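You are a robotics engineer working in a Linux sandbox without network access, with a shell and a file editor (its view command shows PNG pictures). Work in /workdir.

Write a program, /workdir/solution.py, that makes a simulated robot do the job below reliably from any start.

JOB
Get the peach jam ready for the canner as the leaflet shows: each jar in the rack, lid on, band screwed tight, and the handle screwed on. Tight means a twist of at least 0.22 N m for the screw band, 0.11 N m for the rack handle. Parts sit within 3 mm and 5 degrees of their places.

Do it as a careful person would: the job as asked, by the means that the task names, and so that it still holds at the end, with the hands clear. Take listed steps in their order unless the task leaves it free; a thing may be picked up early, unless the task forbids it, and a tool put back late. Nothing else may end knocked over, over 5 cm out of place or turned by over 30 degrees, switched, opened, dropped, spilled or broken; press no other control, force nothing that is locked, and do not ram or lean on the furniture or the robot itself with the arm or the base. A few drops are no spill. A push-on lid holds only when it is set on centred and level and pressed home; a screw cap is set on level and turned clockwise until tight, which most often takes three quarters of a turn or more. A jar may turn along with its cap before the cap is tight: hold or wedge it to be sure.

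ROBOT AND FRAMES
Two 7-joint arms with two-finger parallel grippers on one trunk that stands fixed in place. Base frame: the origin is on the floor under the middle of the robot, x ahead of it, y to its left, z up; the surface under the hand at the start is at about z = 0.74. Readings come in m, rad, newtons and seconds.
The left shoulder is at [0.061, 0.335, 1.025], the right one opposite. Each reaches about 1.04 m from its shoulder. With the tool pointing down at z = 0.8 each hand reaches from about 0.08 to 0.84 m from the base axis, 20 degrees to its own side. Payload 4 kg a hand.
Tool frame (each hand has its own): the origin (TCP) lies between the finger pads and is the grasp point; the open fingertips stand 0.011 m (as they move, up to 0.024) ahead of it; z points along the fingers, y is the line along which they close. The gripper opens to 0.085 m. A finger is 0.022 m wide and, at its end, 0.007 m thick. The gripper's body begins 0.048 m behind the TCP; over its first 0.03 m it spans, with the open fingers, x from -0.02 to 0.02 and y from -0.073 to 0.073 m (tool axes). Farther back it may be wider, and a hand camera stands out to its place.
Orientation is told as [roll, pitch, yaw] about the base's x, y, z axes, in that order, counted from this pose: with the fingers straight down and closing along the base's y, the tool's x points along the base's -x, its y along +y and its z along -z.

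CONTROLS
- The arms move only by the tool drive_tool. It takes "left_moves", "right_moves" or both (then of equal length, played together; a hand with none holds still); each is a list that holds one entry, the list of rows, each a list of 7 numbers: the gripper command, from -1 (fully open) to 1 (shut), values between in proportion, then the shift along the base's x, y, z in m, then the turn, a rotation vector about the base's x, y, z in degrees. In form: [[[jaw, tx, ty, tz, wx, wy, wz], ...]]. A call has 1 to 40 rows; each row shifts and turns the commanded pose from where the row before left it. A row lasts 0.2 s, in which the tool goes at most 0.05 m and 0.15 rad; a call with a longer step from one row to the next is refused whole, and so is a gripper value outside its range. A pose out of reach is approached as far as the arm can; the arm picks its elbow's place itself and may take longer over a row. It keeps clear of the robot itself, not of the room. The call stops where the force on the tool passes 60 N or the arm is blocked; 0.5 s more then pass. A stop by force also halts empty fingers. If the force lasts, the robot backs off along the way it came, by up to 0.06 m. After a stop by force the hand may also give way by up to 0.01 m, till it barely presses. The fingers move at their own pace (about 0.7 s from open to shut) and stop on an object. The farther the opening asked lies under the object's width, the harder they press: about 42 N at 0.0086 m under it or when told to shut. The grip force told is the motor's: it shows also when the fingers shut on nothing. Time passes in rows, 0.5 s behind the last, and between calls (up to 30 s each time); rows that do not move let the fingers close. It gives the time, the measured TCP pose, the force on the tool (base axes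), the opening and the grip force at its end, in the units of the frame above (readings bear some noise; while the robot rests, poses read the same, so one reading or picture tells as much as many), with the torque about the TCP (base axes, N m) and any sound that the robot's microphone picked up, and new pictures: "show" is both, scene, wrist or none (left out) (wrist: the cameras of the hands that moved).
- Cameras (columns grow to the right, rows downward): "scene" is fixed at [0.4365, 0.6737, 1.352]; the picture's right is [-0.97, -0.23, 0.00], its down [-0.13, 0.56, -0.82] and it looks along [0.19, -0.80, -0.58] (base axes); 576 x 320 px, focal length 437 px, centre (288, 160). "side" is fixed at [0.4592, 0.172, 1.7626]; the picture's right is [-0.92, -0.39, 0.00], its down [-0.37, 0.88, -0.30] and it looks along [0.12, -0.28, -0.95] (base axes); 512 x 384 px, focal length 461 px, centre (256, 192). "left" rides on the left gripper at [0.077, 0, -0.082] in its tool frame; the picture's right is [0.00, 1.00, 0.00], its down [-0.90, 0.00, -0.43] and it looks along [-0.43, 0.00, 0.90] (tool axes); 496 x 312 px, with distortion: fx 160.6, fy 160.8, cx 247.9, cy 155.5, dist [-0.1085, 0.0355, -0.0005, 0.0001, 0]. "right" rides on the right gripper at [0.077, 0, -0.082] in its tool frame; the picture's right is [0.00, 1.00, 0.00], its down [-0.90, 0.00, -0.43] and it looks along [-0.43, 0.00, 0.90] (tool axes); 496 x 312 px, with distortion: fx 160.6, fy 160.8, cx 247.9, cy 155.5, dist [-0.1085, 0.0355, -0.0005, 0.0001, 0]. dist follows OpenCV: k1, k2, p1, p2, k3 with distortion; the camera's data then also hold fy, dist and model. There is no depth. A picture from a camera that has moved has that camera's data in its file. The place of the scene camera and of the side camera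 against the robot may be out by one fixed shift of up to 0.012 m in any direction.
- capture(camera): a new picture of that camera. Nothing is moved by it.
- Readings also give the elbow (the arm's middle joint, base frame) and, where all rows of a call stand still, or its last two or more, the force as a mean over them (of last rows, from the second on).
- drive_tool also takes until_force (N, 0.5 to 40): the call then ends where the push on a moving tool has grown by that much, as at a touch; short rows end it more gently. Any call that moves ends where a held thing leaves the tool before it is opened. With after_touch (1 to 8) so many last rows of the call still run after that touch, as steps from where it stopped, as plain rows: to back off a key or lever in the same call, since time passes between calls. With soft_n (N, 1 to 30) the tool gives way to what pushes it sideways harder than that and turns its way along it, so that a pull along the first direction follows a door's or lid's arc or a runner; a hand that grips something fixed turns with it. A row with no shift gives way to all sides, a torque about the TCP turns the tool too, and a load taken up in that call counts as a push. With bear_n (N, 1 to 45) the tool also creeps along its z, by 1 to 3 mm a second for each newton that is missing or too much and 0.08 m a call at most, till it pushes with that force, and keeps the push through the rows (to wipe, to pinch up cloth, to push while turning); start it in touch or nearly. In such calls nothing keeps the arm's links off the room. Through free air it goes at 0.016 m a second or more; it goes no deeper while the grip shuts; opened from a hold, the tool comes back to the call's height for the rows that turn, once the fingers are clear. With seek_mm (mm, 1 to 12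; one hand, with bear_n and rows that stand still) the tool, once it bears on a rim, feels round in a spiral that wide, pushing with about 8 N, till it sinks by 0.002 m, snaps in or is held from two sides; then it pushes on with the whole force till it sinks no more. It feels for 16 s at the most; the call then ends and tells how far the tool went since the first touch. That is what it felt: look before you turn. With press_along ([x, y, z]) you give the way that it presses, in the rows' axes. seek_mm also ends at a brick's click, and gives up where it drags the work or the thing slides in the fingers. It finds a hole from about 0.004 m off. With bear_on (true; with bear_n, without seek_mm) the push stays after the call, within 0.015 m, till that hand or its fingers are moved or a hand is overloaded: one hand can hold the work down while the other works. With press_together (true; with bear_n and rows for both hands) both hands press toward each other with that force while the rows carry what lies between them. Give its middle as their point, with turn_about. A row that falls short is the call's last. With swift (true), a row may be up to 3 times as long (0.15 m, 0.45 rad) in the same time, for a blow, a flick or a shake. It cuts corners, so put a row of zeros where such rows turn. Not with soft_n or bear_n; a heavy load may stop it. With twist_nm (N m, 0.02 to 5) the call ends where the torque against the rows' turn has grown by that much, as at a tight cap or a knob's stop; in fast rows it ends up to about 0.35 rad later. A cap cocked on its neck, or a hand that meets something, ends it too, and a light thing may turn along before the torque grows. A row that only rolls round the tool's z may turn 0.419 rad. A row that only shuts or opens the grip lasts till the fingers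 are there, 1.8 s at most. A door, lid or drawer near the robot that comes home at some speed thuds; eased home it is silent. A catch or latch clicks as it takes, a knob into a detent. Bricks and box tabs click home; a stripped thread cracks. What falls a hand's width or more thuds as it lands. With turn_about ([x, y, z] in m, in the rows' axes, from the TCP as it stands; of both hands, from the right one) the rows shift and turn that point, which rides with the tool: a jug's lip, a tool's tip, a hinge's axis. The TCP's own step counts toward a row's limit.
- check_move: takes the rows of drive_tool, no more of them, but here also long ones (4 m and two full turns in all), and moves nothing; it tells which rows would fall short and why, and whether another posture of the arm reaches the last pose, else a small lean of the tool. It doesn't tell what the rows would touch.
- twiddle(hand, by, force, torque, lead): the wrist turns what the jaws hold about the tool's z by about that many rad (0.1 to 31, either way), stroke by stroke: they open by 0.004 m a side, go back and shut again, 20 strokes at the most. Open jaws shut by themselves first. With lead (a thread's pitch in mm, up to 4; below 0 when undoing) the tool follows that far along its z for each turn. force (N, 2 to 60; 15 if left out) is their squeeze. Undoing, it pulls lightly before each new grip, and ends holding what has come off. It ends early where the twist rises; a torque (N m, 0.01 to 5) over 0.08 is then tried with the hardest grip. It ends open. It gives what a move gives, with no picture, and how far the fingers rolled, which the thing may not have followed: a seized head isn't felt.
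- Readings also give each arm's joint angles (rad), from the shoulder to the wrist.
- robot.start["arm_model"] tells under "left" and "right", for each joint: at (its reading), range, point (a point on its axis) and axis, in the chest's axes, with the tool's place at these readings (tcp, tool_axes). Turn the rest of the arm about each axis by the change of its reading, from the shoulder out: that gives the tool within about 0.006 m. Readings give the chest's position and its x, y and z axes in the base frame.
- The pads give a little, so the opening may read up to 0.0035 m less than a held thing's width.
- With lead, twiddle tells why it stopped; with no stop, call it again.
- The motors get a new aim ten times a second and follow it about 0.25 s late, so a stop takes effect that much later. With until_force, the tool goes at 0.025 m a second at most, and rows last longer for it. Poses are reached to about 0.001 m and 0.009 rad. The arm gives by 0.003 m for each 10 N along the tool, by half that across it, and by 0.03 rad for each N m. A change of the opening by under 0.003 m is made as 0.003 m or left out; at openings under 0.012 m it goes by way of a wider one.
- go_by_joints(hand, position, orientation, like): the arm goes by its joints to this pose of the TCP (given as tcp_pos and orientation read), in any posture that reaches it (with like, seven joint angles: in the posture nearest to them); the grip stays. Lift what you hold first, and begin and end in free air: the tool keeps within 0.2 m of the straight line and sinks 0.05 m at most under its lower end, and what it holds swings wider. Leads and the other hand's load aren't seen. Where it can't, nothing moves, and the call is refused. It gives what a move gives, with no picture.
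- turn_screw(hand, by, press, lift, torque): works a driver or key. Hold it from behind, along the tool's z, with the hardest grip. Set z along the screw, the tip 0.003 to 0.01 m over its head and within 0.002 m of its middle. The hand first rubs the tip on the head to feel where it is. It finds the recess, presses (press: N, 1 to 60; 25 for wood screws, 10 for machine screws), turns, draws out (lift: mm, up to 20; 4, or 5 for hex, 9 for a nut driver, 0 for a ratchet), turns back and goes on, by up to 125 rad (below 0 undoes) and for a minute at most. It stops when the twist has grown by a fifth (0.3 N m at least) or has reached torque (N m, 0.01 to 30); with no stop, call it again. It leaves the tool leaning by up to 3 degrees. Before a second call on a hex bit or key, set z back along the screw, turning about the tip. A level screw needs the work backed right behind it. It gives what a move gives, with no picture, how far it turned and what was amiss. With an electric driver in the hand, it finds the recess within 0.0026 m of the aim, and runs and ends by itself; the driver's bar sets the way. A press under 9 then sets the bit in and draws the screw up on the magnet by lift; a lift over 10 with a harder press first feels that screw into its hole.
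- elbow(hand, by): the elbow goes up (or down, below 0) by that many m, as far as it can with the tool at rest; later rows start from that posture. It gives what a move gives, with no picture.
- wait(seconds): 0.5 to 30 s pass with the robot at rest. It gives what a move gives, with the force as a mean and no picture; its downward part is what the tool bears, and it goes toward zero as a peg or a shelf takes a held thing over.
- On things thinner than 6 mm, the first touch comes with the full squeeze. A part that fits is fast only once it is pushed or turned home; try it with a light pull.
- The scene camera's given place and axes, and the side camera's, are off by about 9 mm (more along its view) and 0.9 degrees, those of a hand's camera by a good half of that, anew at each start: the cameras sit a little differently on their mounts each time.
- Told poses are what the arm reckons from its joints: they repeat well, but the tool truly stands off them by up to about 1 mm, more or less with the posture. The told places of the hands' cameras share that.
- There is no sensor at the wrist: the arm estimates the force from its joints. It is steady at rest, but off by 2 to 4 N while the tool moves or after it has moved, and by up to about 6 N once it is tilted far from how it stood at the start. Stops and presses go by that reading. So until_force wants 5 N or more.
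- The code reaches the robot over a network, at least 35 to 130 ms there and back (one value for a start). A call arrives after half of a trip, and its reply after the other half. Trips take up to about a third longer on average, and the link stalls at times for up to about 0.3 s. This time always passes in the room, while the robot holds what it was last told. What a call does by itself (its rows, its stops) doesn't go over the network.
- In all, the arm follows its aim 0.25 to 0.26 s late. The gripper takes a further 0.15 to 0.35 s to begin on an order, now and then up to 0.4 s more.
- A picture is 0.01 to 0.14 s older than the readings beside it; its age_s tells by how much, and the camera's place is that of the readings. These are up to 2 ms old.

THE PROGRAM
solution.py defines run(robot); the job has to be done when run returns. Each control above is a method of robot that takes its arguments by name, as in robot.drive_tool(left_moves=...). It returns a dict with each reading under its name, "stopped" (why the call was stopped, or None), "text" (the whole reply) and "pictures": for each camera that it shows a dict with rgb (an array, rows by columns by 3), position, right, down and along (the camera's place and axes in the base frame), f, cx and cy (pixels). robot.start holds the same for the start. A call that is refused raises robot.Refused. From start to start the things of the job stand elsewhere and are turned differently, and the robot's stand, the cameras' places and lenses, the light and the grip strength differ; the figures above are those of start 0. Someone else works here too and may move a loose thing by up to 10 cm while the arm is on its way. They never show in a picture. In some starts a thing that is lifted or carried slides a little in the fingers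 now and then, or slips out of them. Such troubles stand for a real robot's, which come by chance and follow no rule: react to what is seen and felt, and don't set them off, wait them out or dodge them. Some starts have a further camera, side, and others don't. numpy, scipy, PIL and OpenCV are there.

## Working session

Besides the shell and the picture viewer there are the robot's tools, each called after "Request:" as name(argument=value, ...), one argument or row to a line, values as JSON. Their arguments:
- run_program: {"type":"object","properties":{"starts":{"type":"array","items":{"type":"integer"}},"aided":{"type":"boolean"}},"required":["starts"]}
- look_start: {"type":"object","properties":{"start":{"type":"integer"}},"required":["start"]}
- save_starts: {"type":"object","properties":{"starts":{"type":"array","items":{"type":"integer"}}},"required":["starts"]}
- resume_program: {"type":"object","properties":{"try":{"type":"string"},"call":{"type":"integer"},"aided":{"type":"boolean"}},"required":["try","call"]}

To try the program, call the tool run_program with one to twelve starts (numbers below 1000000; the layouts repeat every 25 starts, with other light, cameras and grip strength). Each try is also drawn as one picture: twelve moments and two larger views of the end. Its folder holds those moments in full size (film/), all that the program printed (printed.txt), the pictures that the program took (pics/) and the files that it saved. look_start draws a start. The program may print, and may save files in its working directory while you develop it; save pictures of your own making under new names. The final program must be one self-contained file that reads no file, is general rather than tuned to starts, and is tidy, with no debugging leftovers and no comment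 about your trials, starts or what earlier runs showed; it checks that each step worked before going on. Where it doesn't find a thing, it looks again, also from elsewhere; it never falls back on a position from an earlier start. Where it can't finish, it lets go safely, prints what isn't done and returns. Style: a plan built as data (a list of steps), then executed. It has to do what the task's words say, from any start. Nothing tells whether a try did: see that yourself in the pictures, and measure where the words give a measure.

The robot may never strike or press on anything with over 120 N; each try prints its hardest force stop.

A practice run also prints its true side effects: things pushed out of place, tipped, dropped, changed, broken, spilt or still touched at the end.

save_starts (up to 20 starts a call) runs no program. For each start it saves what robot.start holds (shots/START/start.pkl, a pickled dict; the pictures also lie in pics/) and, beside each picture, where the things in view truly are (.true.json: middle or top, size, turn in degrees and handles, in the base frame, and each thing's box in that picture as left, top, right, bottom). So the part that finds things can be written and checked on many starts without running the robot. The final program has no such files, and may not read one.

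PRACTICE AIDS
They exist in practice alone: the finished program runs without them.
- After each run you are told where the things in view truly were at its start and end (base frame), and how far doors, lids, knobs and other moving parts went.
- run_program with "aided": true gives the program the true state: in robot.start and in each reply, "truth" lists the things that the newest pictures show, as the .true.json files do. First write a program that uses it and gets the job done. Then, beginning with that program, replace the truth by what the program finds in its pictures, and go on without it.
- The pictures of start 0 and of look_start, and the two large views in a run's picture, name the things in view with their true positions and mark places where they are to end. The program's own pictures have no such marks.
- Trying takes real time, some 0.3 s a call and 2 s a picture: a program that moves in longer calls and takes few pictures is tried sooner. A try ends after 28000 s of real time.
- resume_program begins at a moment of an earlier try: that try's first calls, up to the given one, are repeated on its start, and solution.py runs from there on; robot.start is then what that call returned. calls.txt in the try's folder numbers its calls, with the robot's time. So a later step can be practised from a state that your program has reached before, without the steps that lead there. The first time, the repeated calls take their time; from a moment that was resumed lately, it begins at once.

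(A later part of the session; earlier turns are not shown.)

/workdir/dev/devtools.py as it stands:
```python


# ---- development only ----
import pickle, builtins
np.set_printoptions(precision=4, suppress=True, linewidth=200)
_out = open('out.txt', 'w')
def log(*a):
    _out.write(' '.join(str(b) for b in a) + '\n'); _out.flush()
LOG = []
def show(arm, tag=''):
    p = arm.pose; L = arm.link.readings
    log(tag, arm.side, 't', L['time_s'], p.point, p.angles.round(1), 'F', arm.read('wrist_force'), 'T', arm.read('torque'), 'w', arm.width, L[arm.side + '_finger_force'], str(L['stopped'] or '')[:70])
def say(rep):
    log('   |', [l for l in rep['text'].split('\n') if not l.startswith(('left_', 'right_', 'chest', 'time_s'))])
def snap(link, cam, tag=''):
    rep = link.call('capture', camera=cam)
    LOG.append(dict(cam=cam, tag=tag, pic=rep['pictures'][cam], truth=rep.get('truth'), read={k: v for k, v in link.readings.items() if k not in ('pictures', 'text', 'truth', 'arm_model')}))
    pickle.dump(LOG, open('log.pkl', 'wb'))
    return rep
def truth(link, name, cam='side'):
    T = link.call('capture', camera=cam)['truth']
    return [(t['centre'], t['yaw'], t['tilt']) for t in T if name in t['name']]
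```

View /workdir/v/a.png

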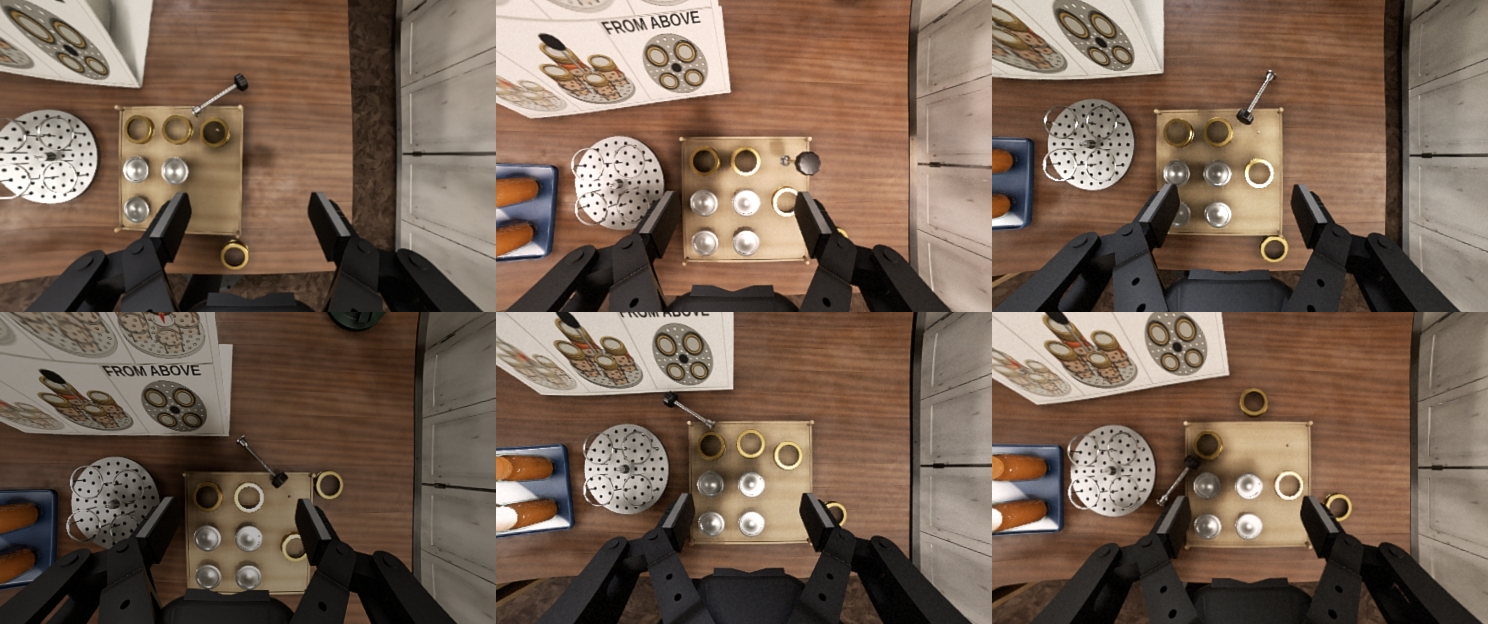

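```bash
cd /workdir && ls -la . src dev && cat build.sh && cat src/10_geometry.py
```

```text
.:
total 96
drwxr-xr-x  9 agent agent  4096 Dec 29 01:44 .
drwxr-xr-x 22 root  root   4096 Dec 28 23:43 ..
-rwxr-xr-x  1 agent agent   408 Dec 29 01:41 build.sh
drwxr-xr-x  2 agent agent  4096 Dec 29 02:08 dev
-rw-r--r--  1 agent agent   542 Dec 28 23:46 mont.py
drwxr-xr-x  2 agent agent  4096 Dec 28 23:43 pics
drwxr-xr-x 28 agent agent  4096 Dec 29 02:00 runs
drwxr-xr-x 31 agent agent  4096 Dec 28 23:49 shots
-rw-r--r--  1 agent agent 49883 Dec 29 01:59 solution.py
drwxr-xr-x  2 agent agent  4096 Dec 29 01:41 src
drwxr-xr-x  3 agent agent  4096 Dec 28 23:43 start0
drwxr-xr-x  2 agent agent  4096 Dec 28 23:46 v

dev:
total 152
drwxr-xr-x 2 agent agent 4096 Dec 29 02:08 .
drwxr-xr-x 9 agent agent 4096 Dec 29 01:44 ..
-rw-r--r-- 1 agent agent  446 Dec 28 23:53 a1.py
-rw-r--r-- 1 agent agent 1931 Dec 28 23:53 a2.py
-rw-r--r-- 1 agent agent 2053 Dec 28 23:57 a3.py
-rw-r--r-- 1 agent agent 2086 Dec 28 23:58 a3b.py
-rw-r--r-- 1 agent agent  726 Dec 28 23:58 a4.py
-rw-r--r-- 1 agent agent  368 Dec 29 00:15 a5.py
-rw-r--r-- 1 agent agent 1397 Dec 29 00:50 a6.py
-rw-r--r-- 1 agent agent 4345 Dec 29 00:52 base.py
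-rw-r--r-- 1 agent agent 2073 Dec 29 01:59 collect.py
-rw-r--r-- 1 agent agent  176 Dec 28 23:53 corr3L.npy
-rw-r--r-- 1 agent agent  176 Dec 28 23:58 corr3left.npy
-rw-r--r-- 1 agent agent  176 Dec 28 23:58 corr3right.npy
-rw-r--r-- 1 agent agent  176 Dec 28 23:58 corrT3left.npy
-rw-r--r-- 1 agent agent  176 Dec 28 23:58 corrT3right.npy
-rw-r--r-- 1 agent agent 1213 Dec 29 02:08 data.py
-rw-r--r-- 1 agent agent 2257 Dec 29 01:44 devhooks.py
-rw-r--r-- 1 agent agent 1112 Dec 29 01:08 devtools.py
-rw-r--r-- 1 agent agent 2008 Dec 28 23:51 e1.py
-rw-r--r-- 1 agent agent 1437 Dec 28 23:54 e2.py
-rw-r--r-- 1 agent agent 2252 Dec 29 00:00 e3.py
-rw-r--r-- 1 agent agent 1062 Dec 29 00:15 e4.py
-rw-r--r-- 1 agent agent  717 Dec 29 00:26 e5.py
-rw-r--r-- 1 agent agent 1886 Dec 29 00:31 e6.py
-rw-r--r-- 1 agent agent 1651 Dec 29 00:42 e7.py
-rw-r--r-- 1 agent agent  871 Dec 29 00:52 e8.py
-rw-r--r-- 1 agent agent 1358 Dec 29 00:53 e9.py
-rw-r--r-- 1 agent agent 2354 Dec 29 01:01 g1.py
-rw-r--r-- 1 agent agent 2015 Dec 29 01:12 h1.py
-rw-r--r-- 1 agent agent  819 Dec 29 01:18 h2.py
-rw-r--r-- 1 agent agent  690 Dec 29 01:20 h3.py
-rw-r--r-- 1 agent agent  730 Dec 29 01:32 h4.py
-rw-r--r-- 1 agent agent  752 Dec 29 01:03 lay.py
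-rw-r--r-- 1 agent agent  319 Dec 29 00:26 tr.py
-rw-r--r-- 1 agent agent 2635 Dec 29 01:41 truthsight.py
-rw-r--r-- 1 agent agent 2366 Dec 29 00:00 vis.py

src:
total 64
drwxr-xr-x 2 agent agent  4096 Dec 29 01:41 .
drwxr-xr-x 9 agent agent  4096 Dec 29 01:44 ..
-rw-r--r-- 1 agent agent  8347 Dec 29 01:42 10_geometry.py
-rw-r--r-- 1 agent agent  6090 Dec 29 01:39 15_things.py
-rw-r--r-- 1 agent agent  6525 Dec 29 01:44 20_arm.py
-rw-r--r-- 1 agent agent  4555 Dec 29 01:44 40_bench.py
-rw-r--r-- 1 agent agent 16289 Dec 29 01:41 50_steps.py
-rw-r--r-- 1 agent agent   773 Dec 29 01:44 60_run.py
#!/bin/bash
cd /workdir
case $1 in
 truth) cat src/10_geometry.py src/15_things.py src/20_arm.py dev/truthsight.py src/40_bench.py src/50_steps.py src/60_run.py dev/devtools.py dev/devhooks.py > solution.py;;
 dev) cat src/[1-6]*.py dev/devtools.py dev/devhooks.py > solution.py;;
 final) cat src/[1-6]*.py > solution.py;;
esac
python3 -c "import runpy;runpy.run_path('/workdir/solution.py')"; rm -f out.txt
"""Get four jars of jam ready for the canner: jars into the rack, lids on, bands tight, handle on.

Lengths are in metres and angles in degrees, in the robot's base frame.
"""
from dataclasses import dataclass, field
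from functools import lru_cache
from itertools import product

import cv2
import numpy as np
from scipy.optimize import least_squares, minimize
from scipy.spatial.transform import Rotation

UP = np.array([0.0, 0.0, 1.0])


class Trouble(Exception):
    """A step did not work out as it should."""


# ---------------------------------------------------------------------------
# Geometry
# ---------------------------------------------------------------------------

def unit(vector):
    return vector / np.linalg.norm(vector, axis=-1, keepdims=True)


def heading(angle):
    """The level unit vector that points at this angle from the base's x."""
    return np.array([np.cos(np.radians(angle)), np.sin(np.radians(angle)), 0.0])


def bearing(vector):
    return float(np.degrees(np.arctan2(vector[1], vector[0])))


def wrapped(angle, period=360.0):
    return (angle + period / 2) % period - period / 2


def apart(a, b):
    """The distance of two points as seen from above."""
    return float(np.hypot(a[0] - b[0], a[1] - b[1]))


def at_height(point, z):
    return np.array([point[0], point[1], z])


def angle_between(a, b):
    return float(np.degrees(np.arccos(np.clip(unit(a) @ unit(b), -1.0, 1.0))))


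def across(axis):
    """Two unit vectors square to the axis and to each other."""
    first = unit(np.cross(axis, np.eye(3)[np.argmin(np.abs(axis))]))
    return first, np.cross(axis, first)


def spokes(axis, count):
    """Unit vectors spread evenly round the axis."""
    first, second = across(axis)
    angles = np.arange(count)[:, None] * 2.0 * np.pi / count
    return np.cos(angles) * first + np.sin(angles) * second


def spin(angle):
    """The turn about the vertical, as a matrix."""
    return Rotation.from_euler("z", angle, degrees=True).as_matrix()


FINGERS_DOWN = np.diag([-1.0, 1.0, -1.0])


@lru_cache(maxsize=20000)
def tool_axes(yaw, tilt=0.0, roll=0.0):
    """The tool's axes: leaning toward its camera by tilt, sideways by roll, then turned by yaw."""
    return Rotation.from_euler("ZXY", [yaw, roll, -tilt], degrees=True).as_matrix() @ FINGERS_DOWN


@dataclass
class Pose:
    """A pose of the tool. The yaw is not wrapped, so it also tells how far the wrist is wound."""
    point: np.ndarray
    yaw: float
    tilt: float = 0.0
    roll: float = 0.0

    @classmethod
    def putting(cls, local, place, yaw, tilt=0.0, roll=0.0):
        """The pose that brings a point, given in the tool's frame, to a place."""
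        return cls(place - tool_axes(yaw, tilt, roll) @ np.asarray(local), yaw, tilt, roll)

    @classmethod
    def from_axes(cls, point, axes, near_yaw):
        """The pose with these axes whose yaw lies nearest to near_yaw."""
        yaw, roll, pitch = Rotation.from_matrix(axes @ FINGERS_DOWN).as_euler("ZXY", degrees=True).tolist()
        return cls(point, float(near_yaw + wrapped(yaw - near_yaw)), -pitch, roll)

    @property
    def angles(self):
        return np.array([self.yaw, self.tilt, self.roll])

    @property
    def axes(self):
        return tool_axes(self.yaw, self.tilt, self.roll)

    def to_base(self, local):
        return self.point + np.asarray(local) @ self.axes.T

    def shifted(self, shift):
        return Pose(self.point + shift, self.yaw, self.tilt, self.roll)

    def raised(self, height):
        return self.shifted(UP * height)

    def raised_to(self, z):
        return self.raised(max(z - self.point[2], 0.0))

    def backed(self, distance):
        return self.shifted(-distance * self.axes[:, 2])

    def turned(self, angle, centre):
        """This pose after a turn about the vertical through centre."""
        return Pose(centre + spin(angle) @ (self.point - centre), self.yaw + angle, self.tilt, self.roll)


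@dataclass
class Box:
    centre: np.ndarray
    half: np.ndarray
    axes: np.ndarray

    @property
    def extent(self):
        return float(np.linalg.norm(self.half))

    def gap(self, points):
        """The signed distance of the nearest of the points."""
        over = np.abs((points - self.centre) @ self.axes) - self.half
        return float((np.linalg.norm(np.maximum(over, 0.0), axis=1) + np.minimum(over.max(axis=1), 0.0)).min())


@dataclass
class Cylinder:
    centre: np.ndarray
    radius: float
    half: float
    axis: np.ndarray

    @classmethod
    def standing(cls, place, radius, foot, top):
        return cls(at_height(place, (foot + top) / 2), radius, (top - foot) / 2, UP)

    @property
    def extent(self):
        return float(np.hypot(self.radius, self.half))

    def gap(self, points):
        """The signed distance of the nearest of the points."""
        offset = points - self.centre
        along = offset @ self.axis
        out = np.sqrt(np.maximum((offset ** 2).sum(axis=1) - along ** 2, 0.0)) - self.radius
        up = np.abs(along) - self.half
        return float((np.hypot(np.maximum(out, 0.0), np.maximum(up, 0.0))
                      + np.minimum(np.maximum(out, up), 0.0)).min())


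# ---------------------------------------------------------------------------
# The hand's shape
# ---------------------------------------------------------------------------

MAX_OPENING = 0.085
FINGER_HALF_WIDTH = 0.011
WRIST_BEHIND = 0.31
CAMERA_PLACE = np.array([0.077, 0.0, -0.0815])
CAMERA_AXES = np.array([[0.0, 1.0, 0.0], [-0.9027, 0.0, -0.4303], [-0.4303, 0.0, 0.9027]]).T


def tips_ahead(opening):
    """How far the fingertips stand ahead of the TCP at this opening."""
    return float(np.interp(opening, [0.006, 0.03, 0.05, 0.06, 0.072, 0.085],
                           [0.0241, 0.0234, 0.0209, 0.0188, 0.0155, 0.0106]))


def hand_spans(opening):
    """The hand as boxes in the tool's frame, each as its (x, y, z) ranges."""
    h, tip = opening / 2, tips_ahead(opening)
    finger = [((-0.011, 0.011), (h, h + 0.008), (tip - 0.038, tip)),
              ((-0.014, 0.014), (h, h + 0.018), (tip - 0.052, tip - 0.034)),
              ((-0.014, 0.014), (h + 0.012, h + 0.032), (tip - 0.068, tip - 0.043)),
              ((-0.014, 0.014), (0.03, max(h + 0.032, 0.068)), (-0.09, tip - 0.068)),
              ((-0.0195, 0.0195), (h * 0.6, h + 0.014), (tip - 0.06, tip - 0.039))]
    mirrored = [(x, (-y[1], -y[0]), z) for x, y, z in finger]
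    body = [((-0.02, 0.02), (-0.04, 0.04), (-0.09, -0.046)),
            ((-0.058, -0.03), (-0.02, 0.02), (-0.112, -0.072)),
            ((0.03, 0.08), (-0.008, 0.008), (-0.125, -0.09)),
            ((0.068, 0.1), (-0.014, 0.014), (-0.112, -0.072)),
            ((0.03, 0.08), (-0.046, 0.046), (-0.165, -0.122))]
    return np.array(finger + mirrored + body)


WRIST = Cylinder(np.array([0.0, 0.0, -0.22]), 0.042, 0.135, UP)


@lru_cache(maxsize=64)
def hand_points(opening):
    """Points on the hand's surface, in the tool's frame."""
    clouds = []
    for span in hand_spans(opening):
        pitch = 0.006 if span[2, 1] > 0 else 0.012
        ticks = [np.linspace(lo, hi, int(np.ceil((hi - lo) / pitch)) + 1) for lo, hi in span]
        grid = np.stack(np.meshgrid(*ticks), axis=-1).reshape(-1, 3)
        clouds.append(grid[((grid == span[:, 0]) | (grid == span[:, 1])).any(axis=1)])
    clouds.append([WRIST.centre + WRIST.radius * heading(a) + UP * z
                   for a in range(0, 360, 30) for z in np.linspace(-WRIST.half, WRIST.half, 12)])
    return np.vstack(clouds)


def hand_solids(pose, opening):
    boxes = [Box(pose.to_base(span.mean(axis=1)), np.ptp(span, axis=1) / 2, pose.axes)
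             for span in hand_spans(opening)]
    return boxes + [Cylinder(pose.to_base(WRIST.centre), WRIST.radius, WRIST.half, pose.axes[:, 2])]


def room_around(points, solids, enough):
    """The room between the points and the solids, counted up to enough."""
    room = enough
    for solid in solids:
        near = points[((points - solid.centre) ** 2).sum(axis=1) < (solid.extent + max(room, 0.0)) ** 2]
        if len(near):
            room = min(room, solid.gap(near))
    return room


def clearance(pose, opening, solids, enough=0.01):
    """The room between the hand at this pose and the solids."""
    return room_around(pose.to_base(hand_points(round(opening, 3))), solids, enough)
```

```bash
cd /workdir && cat src/15_things.py src/20_arm.py
```

```text
# ---------------------------------------------------------------------------
# The things on the table
# ---------------------------------------------------------------------------

TABLE = 0.74
TRAY_FLOOR = TABLE + 0.004
BOARD_FLOOR = TABLE + 0.008
PEG_TOP = TABLE + 0.021
RACK_FLOOR = TABLE + 0.009
RING_TOP = TABLE + 0.033
BOSS_TOP = TABLE + 0.021
STUD_TOP = TABLE + 0.033
JAR_TOP = RACK_FLOOR + 0.062


@dataclass(frozen=True)
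class Kind:
    """A kind of part: a stack of cylinders, each as (radius, from, to) along the axis from its foot."""
    name: str
    profile: tuple
    width: float          # where the fingers take it
    grip_height: float    # of the fingertips over its foot
    squeeze: float        # how far under its width the jaws are sent
    seat: float           # the height of its foot when it has been set in its place

    @property
    def height(self):
        return self.profile[-1][2]

    @property
    def opening(self):
        return self.width + 0.014


JAR = Kind("jar", ((0.028, 0.0, 0.062),), 0.056, 0.03, 0.02, RACK_FLOOR)
LID = Kind("lid", ((0.0255, 0.0, 0.004),), 0.051, -0.002, 0.004, JAR_TOP - 0.002)
BAND = Kind("band", ((0.0285, 0.0, 0.014),), 0.057, 0.002, 0.006, JAR_TOP - 0.004)
BOSS = Kind("boss", ((0.009, 0.0, 0.012),), 0.0175, 0.002, 0.01, RACK_FLOOR)
HANDLE = Kind("handle", ((0.01, 0.0, 0.003), (0.0065, 0.003, 0.017), (0.003, 0.017, 0.096), (0.016, 0.096, 0.114)),
              0.006, 0.075, 0.006, BOSS_TOP + 0.003)


@dataclass(eq=False)
class Part:
    kind: Kind
    foot: np.ndarray
    axis: np.ndarray = field(default_factory=UP.copy)

    def along(self, height):
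        return self.foot + self.axis * height

    @property
    def top(self):
        return self.along(self.kind.height)

    @property
    def lean(self):
        return angle_between(self.axis, UP)

    def solids(self):
        return [Cylinder(self.along((low + high) / 2), radius, (high - low) / 2, self.axis)
                for radius, low, high in self.kind.profile]

    def points(self):
        """Points on the part's surface."""
        return np.vstack([self.along(height) + radius * spokes(self.axis, 16)
                          for radius, low, high in self.kind.profile
                          for height in np.linspace(low, high, 2 + int((high - low) / 0.012))])

    def in_tool(self, pose):
        return Part(self.kind, (self.foot - pose.point) @ pose.axes, self.axis @ pose.axes)

    def in_base(self, pose):
        return Part(self.kind, pose.to_base(self.foot), pose.axes @ self.axis)

    def upright_at(self, place, yaw):
        """For a part given in the tool's frame: the tool's pose that stands it on a place."""
        tilt = np.degrees(np.arctan2(-self.axis[0], -self.axis[2]))
        return Pose.putting(self.foot, place, yaw, float(tilt), float(np.degrees(np.arcsin(self.axis[1]))))


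@dataclass
class Rack:
    centre: np.ndarray
    yaw: float

    RADIUS = 0.096
    HOLE_RADIUS = 0.0036
    HOLE_CIRCLES = ((0.024, 8), (0.044, 12), (0.064, 20), (0.083, 24))

    def ring(self, slot):
        return self.centre + 0.0594 * heading(self.yaw + 45.0 + 90.0 * slot)

    def holes(self):
        return np.array([self.centre + radius * heading(self.yaw + 360.0 * k / count)
                         for radius, count in self.HOLE_CIRCLES for k in range(count)])

    def rings(self):
        return [Cylinder.standing(self.ring(slot), 0.0325, TABLE, RING_TOP) for slot in range(4)]

    def disc(self):
        return Cylinder.standing(self.centre, self.RADIUS, TABLE, RACK_FLOOR)


@dataclass
class Board:
    centre: np.ndarray
    yaw: float

    HALF = 0.125
    PITCH = 0.078

    def covers(self, point):
        return bool(np.abs((point - self.centre) @ spin(self.yaw))[:2].max() < self.HALF)

    def floor(self):
        return Box(at_height(self.centre, TABLE), np.array([self.HALF, self.HALF, BOARD_FLOOR - TABLE]), spin(self.yaw))

    def solids(self):
        """The rim and the corner posts."""
        sides = [self.yaw + 90.0 * k for k in range(4)]
        rim = [Box(at_height(self.centre + 0.1225 * heading(side), TABLE), np.array([0.0025, self.HALF, 0.013]), spin(side))
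               for side in sides]
        return rim + [Cylinder.standing(self.centre + 0.1715 * heading(side + 45.0), 0.0045, TABLE, TABLE + 0.026)
                      for side in sides]


def leaflet_solid(middle, facing):
    """The leaflet, leaning back from the middle of its lower edge."""
    axes = spin(facing) @ Rotation.from_euler("y", 32.0, degrees=True).as_matrix()
    half = np.array([0.03, 0.215, 0.165])
    return Box(middle + axes @ (half * [1.0, 0.0, 1.0]), half, axes)


class Scene:
    """What is known of the table."""

    def __init__(self):
        self.rack = None
        self.board = None
        self.leaflet = None
        self.pegs = []
        self.loose = []
        self.stacks = [[] for _ in range(4)]
        self.handle = None

    def parts(self, kind):
        return [part for part in self.loose if part.kind is kind]

    def floors(self):
        table = Box(np.array([0.7, 0.0, TABLE - 0.1]), np.array([0.5, 1.0, 0.1]), np.eye(3))
        return [table] + ([self.rack.disc()] if self.rack else []) + ([self.board.floor()] if self.board else [])

    def solids(self, but=()):
        parts = self.loose + [part for stack in self.stacks for part in stack] + [self.handle]
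        solids = [solid for part in parts if part and part not in but for solid in part.solids()] + self.pegs
        solids += self.rack.rings() if self.rack else []
        solids += self.board.solids() if self.board else []
        return solids + ([self.leaflet] if self.leaflet else [])

    def move_rack(self, rack):
        """Take note of where the rack is now; what stands in it goes along."""
        for part in [part for stack in self.stacks for part in stack] + ([self.handle] if self.handle else []):
            offset = spin(rack.yaw - self.rack.yaw) @ (part.foot - self.rack.centre)
            part.foot = at_height(rack.centre + offset, part.foot[2])
        self.rack = rack


# ---------------------------------------------------------------------------
# The arms
# ---------------------------------------------------------------------------

ROWS_PER_CALL = 40
ROW_SHIFT = 0.04
ROW_TURN = 7.5
MIDDLE_YAW = 160.0
UPPER_ARM = 0.42
ARM_LENGTH = 0.722


def between(start, goal, shift=ROW_SHIFT, turn=ROW_TURN):
    """Evenly spaced poses that lead from start to goal."""
    way, swing = goal.point - start.point, goal.angles - start.angles
    count = int(np.ceil(max(np.linalg.norm(way) / shift, np.linalg.norm(swing) / turn, 1.0)))
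    return [Pose(start.point + way * k / count, *(start.angles + swing * k / count).tolist())
            for k in range(1, count + 1)]


def path_through(corners):
    return [pose for start, goal in zip(corners, corners[1:]) for pose in between(start, goal)]


class Link:
    """The robot's controls, with the newest of each reading."""

    def __init__(self, robot):
        self.robot = robot
        self.readings = dict(robot.start)

    def call(self, control, **arguments):
        try:
            reply = getattr(self.robot, control)(**arguments)
        except self.robot.Refused as refusal:
            raise Trouble(f"{control} was refused: {refusal}") from refusal
        self.readings.update(reply)
        return reply


class Arm:
    def __init__(self, link, side):
        self.link, self.side = link, side
        self.sign = 1.0 if side == "left" else -1.0
        self.shoulder = np.array([0.061, 0.335 * self.sign, 1.025])
        self.home = Pose(np.array([0.47, 0.48 * self.sign, 0.96]), 170.0 * self.sign)
        self.yaws = [self.sign * yaw for yaw in range(-20, 331, 10)]
        self.opening = MAX_OPENING
        self.load = None
        self.mount = None

    def read(self, name):
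        return np.array(self.link.readings[f"{self.side}_{name}"], dtype=float)

    @property
    def pose(self):
        axes = Rotation.from_euler("xyz", self.read("orientation")).as_matrix() @ FINGERS_DOWN
        winding = self.sign * (MIDDLE_YAW - np.degrees(self.read("joint angles")[6]))
        return Pose.from_axes(self.read("tcp_pos"), axes, winding)

    @property
    def width(self):
        return float(self.read("width"))

    def holds(self, width):
        return abs(self.width - width) < 0.0035 and float(self.read("finger_force")) > 5.0

    def points(self):
        """Points on the hand and on what it holds, in the tool's frame."""
        if self.load:
            return np.vstack([hand_points(self.load.kind.width), self.load.points()])
        return hand_points(round(self.opening, 3))

    def twist_about(self, centre):
        """The torque on the tool about the vertical through centre."""
        return float(self.read("torque")[2] + np.cross(self.pose.point - centre, self.read("wrist_force"))[2])

    def winding_for(self, yaw):
        """The same yaw, wound so that it lies in the middle of the wrist's range."""
        return self.sign * MIDDLE_YAW + wrapped(yaw - self.sign * MIDDLE_YAW)

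    def overreach(self, pose):
        """How far the pose must be drawn level toward the shoulder (below 0: pushed away) to suit the arm."""
        wrist = pose.backed(WRIST_BEHIND).point - self.shoulder
        farthest = np.sqrt(max(ARM_LENGTH ** 2 - wrist[2] ** 2, 0.0))
        nearest = np.sqrt(max(UPPER_ARM ** 2 - (UPPER_ARM - wrist[2]) ** 2, 0.28 ** 2))
        out = np.hypot(wrist[0], wrist[1])
        return float(out - np.clip(out, nearest, farthest))

    def wrist_angle(self, pose):
        """About where the last joint stands at this pose, with the elbow up."""
        return 180.0 - self.sign * (pose.yaw - bearing(pose.backed(WRIST_BEHIND).point - self.shoulder))

    def reaches(self, *poses):
        return all(self.overreach(pose) == 0.0 and abs(self.wrist_angle(pose)) < 160.0 for pose in poses)

    def within_reach(self, pose):
        return pose.shifted(-self.overreach(pose) * heading(bearing(pose.backed(WRIST_BEHIND).point - self.shoulder)))

    def rows(self, poses):
        """The rows of drive_tool that lead from each of the poses to the next."""
        jaw = float(np.clip(1.0 - 2.0 * self.opening / MAX_OPENING, -1.0, 1.0))
        return [[jaw, *(b.point - a.point).tolist(),
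                 *Rotation.from_matrix(b.axes @ a.axes.T).as_rotvec(degrees=True).tolist()]
                for a, b in zip(poses, poses[1:])]

    def drive(self, rows, **options):
        """Play the rows. Tells why they were stopped, if they were."""
        return self.link.call("drive_tool", **{f"{self.side}_moves": [rows]}, **options)["stopped"]

    def follow(self, poses, **options):
        """Lead the tool through the poses. Tells why it was stopped, if it was."""
        for first in range(0, len(poses), ROWS_PER_CALL):
            stopped = self.drive(self.rows([self.pose, *poses[first:first + ROWS_PER_CALL]]), **options)
            if stopped:
                return stopped
        return None

    def go(self, *goals):
        """Move through free air, by way of the goals."""
        stopped = self.follow(path_through([self.pose, *goals]))
        if self.load and not self.holds(self.load.kind.width):
            raise Trouble(f"the {self.load.kind.name} has slipped from the {self.side} hand")
        if stopped:
            raise Trouble(f"the {self.side} hand was stopped: {stopped}")

    def is_at(self, goal, shift, turn):
        pose = self.pose
        return np.linalg.norm(pose.point - goal.point) < shift and np.abs(pose.angles - goal.angles).max() < turn

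    def go_exactly(self, goal):
        """Move through free air, and correct what is left between the tool and the goal."""
        for _ in range(3):
            if self.is_at(goal, 0.0005, 0.4):
                return
            self.go(goal)
        if not self.is_at(goal, 0.002, 1.5):
            raise Trouble(f"the {self.side} hand does not get to its pose")

    def grip(self, opening):
        self.opening = opening
        self.drive(self.rows([self.pose] * 2))

    def feel(self, goal, beyond=0.0, force=6.0, pace=0.003):
        """Move slowly to the goal, or on beyond it, up to a touch. Tells how far short of it the tool ends."""
        way = unit(goal.point - self.pose.point)
        for _ in range(2):
            touched = self.follow(between(self.pose, goal.shifted(way * beyond), shift=pace), until_force=force)
            short = float((goal.point - self.pose.point) @ way)
            if not touched or short < 0.002:
                break
        return short
```

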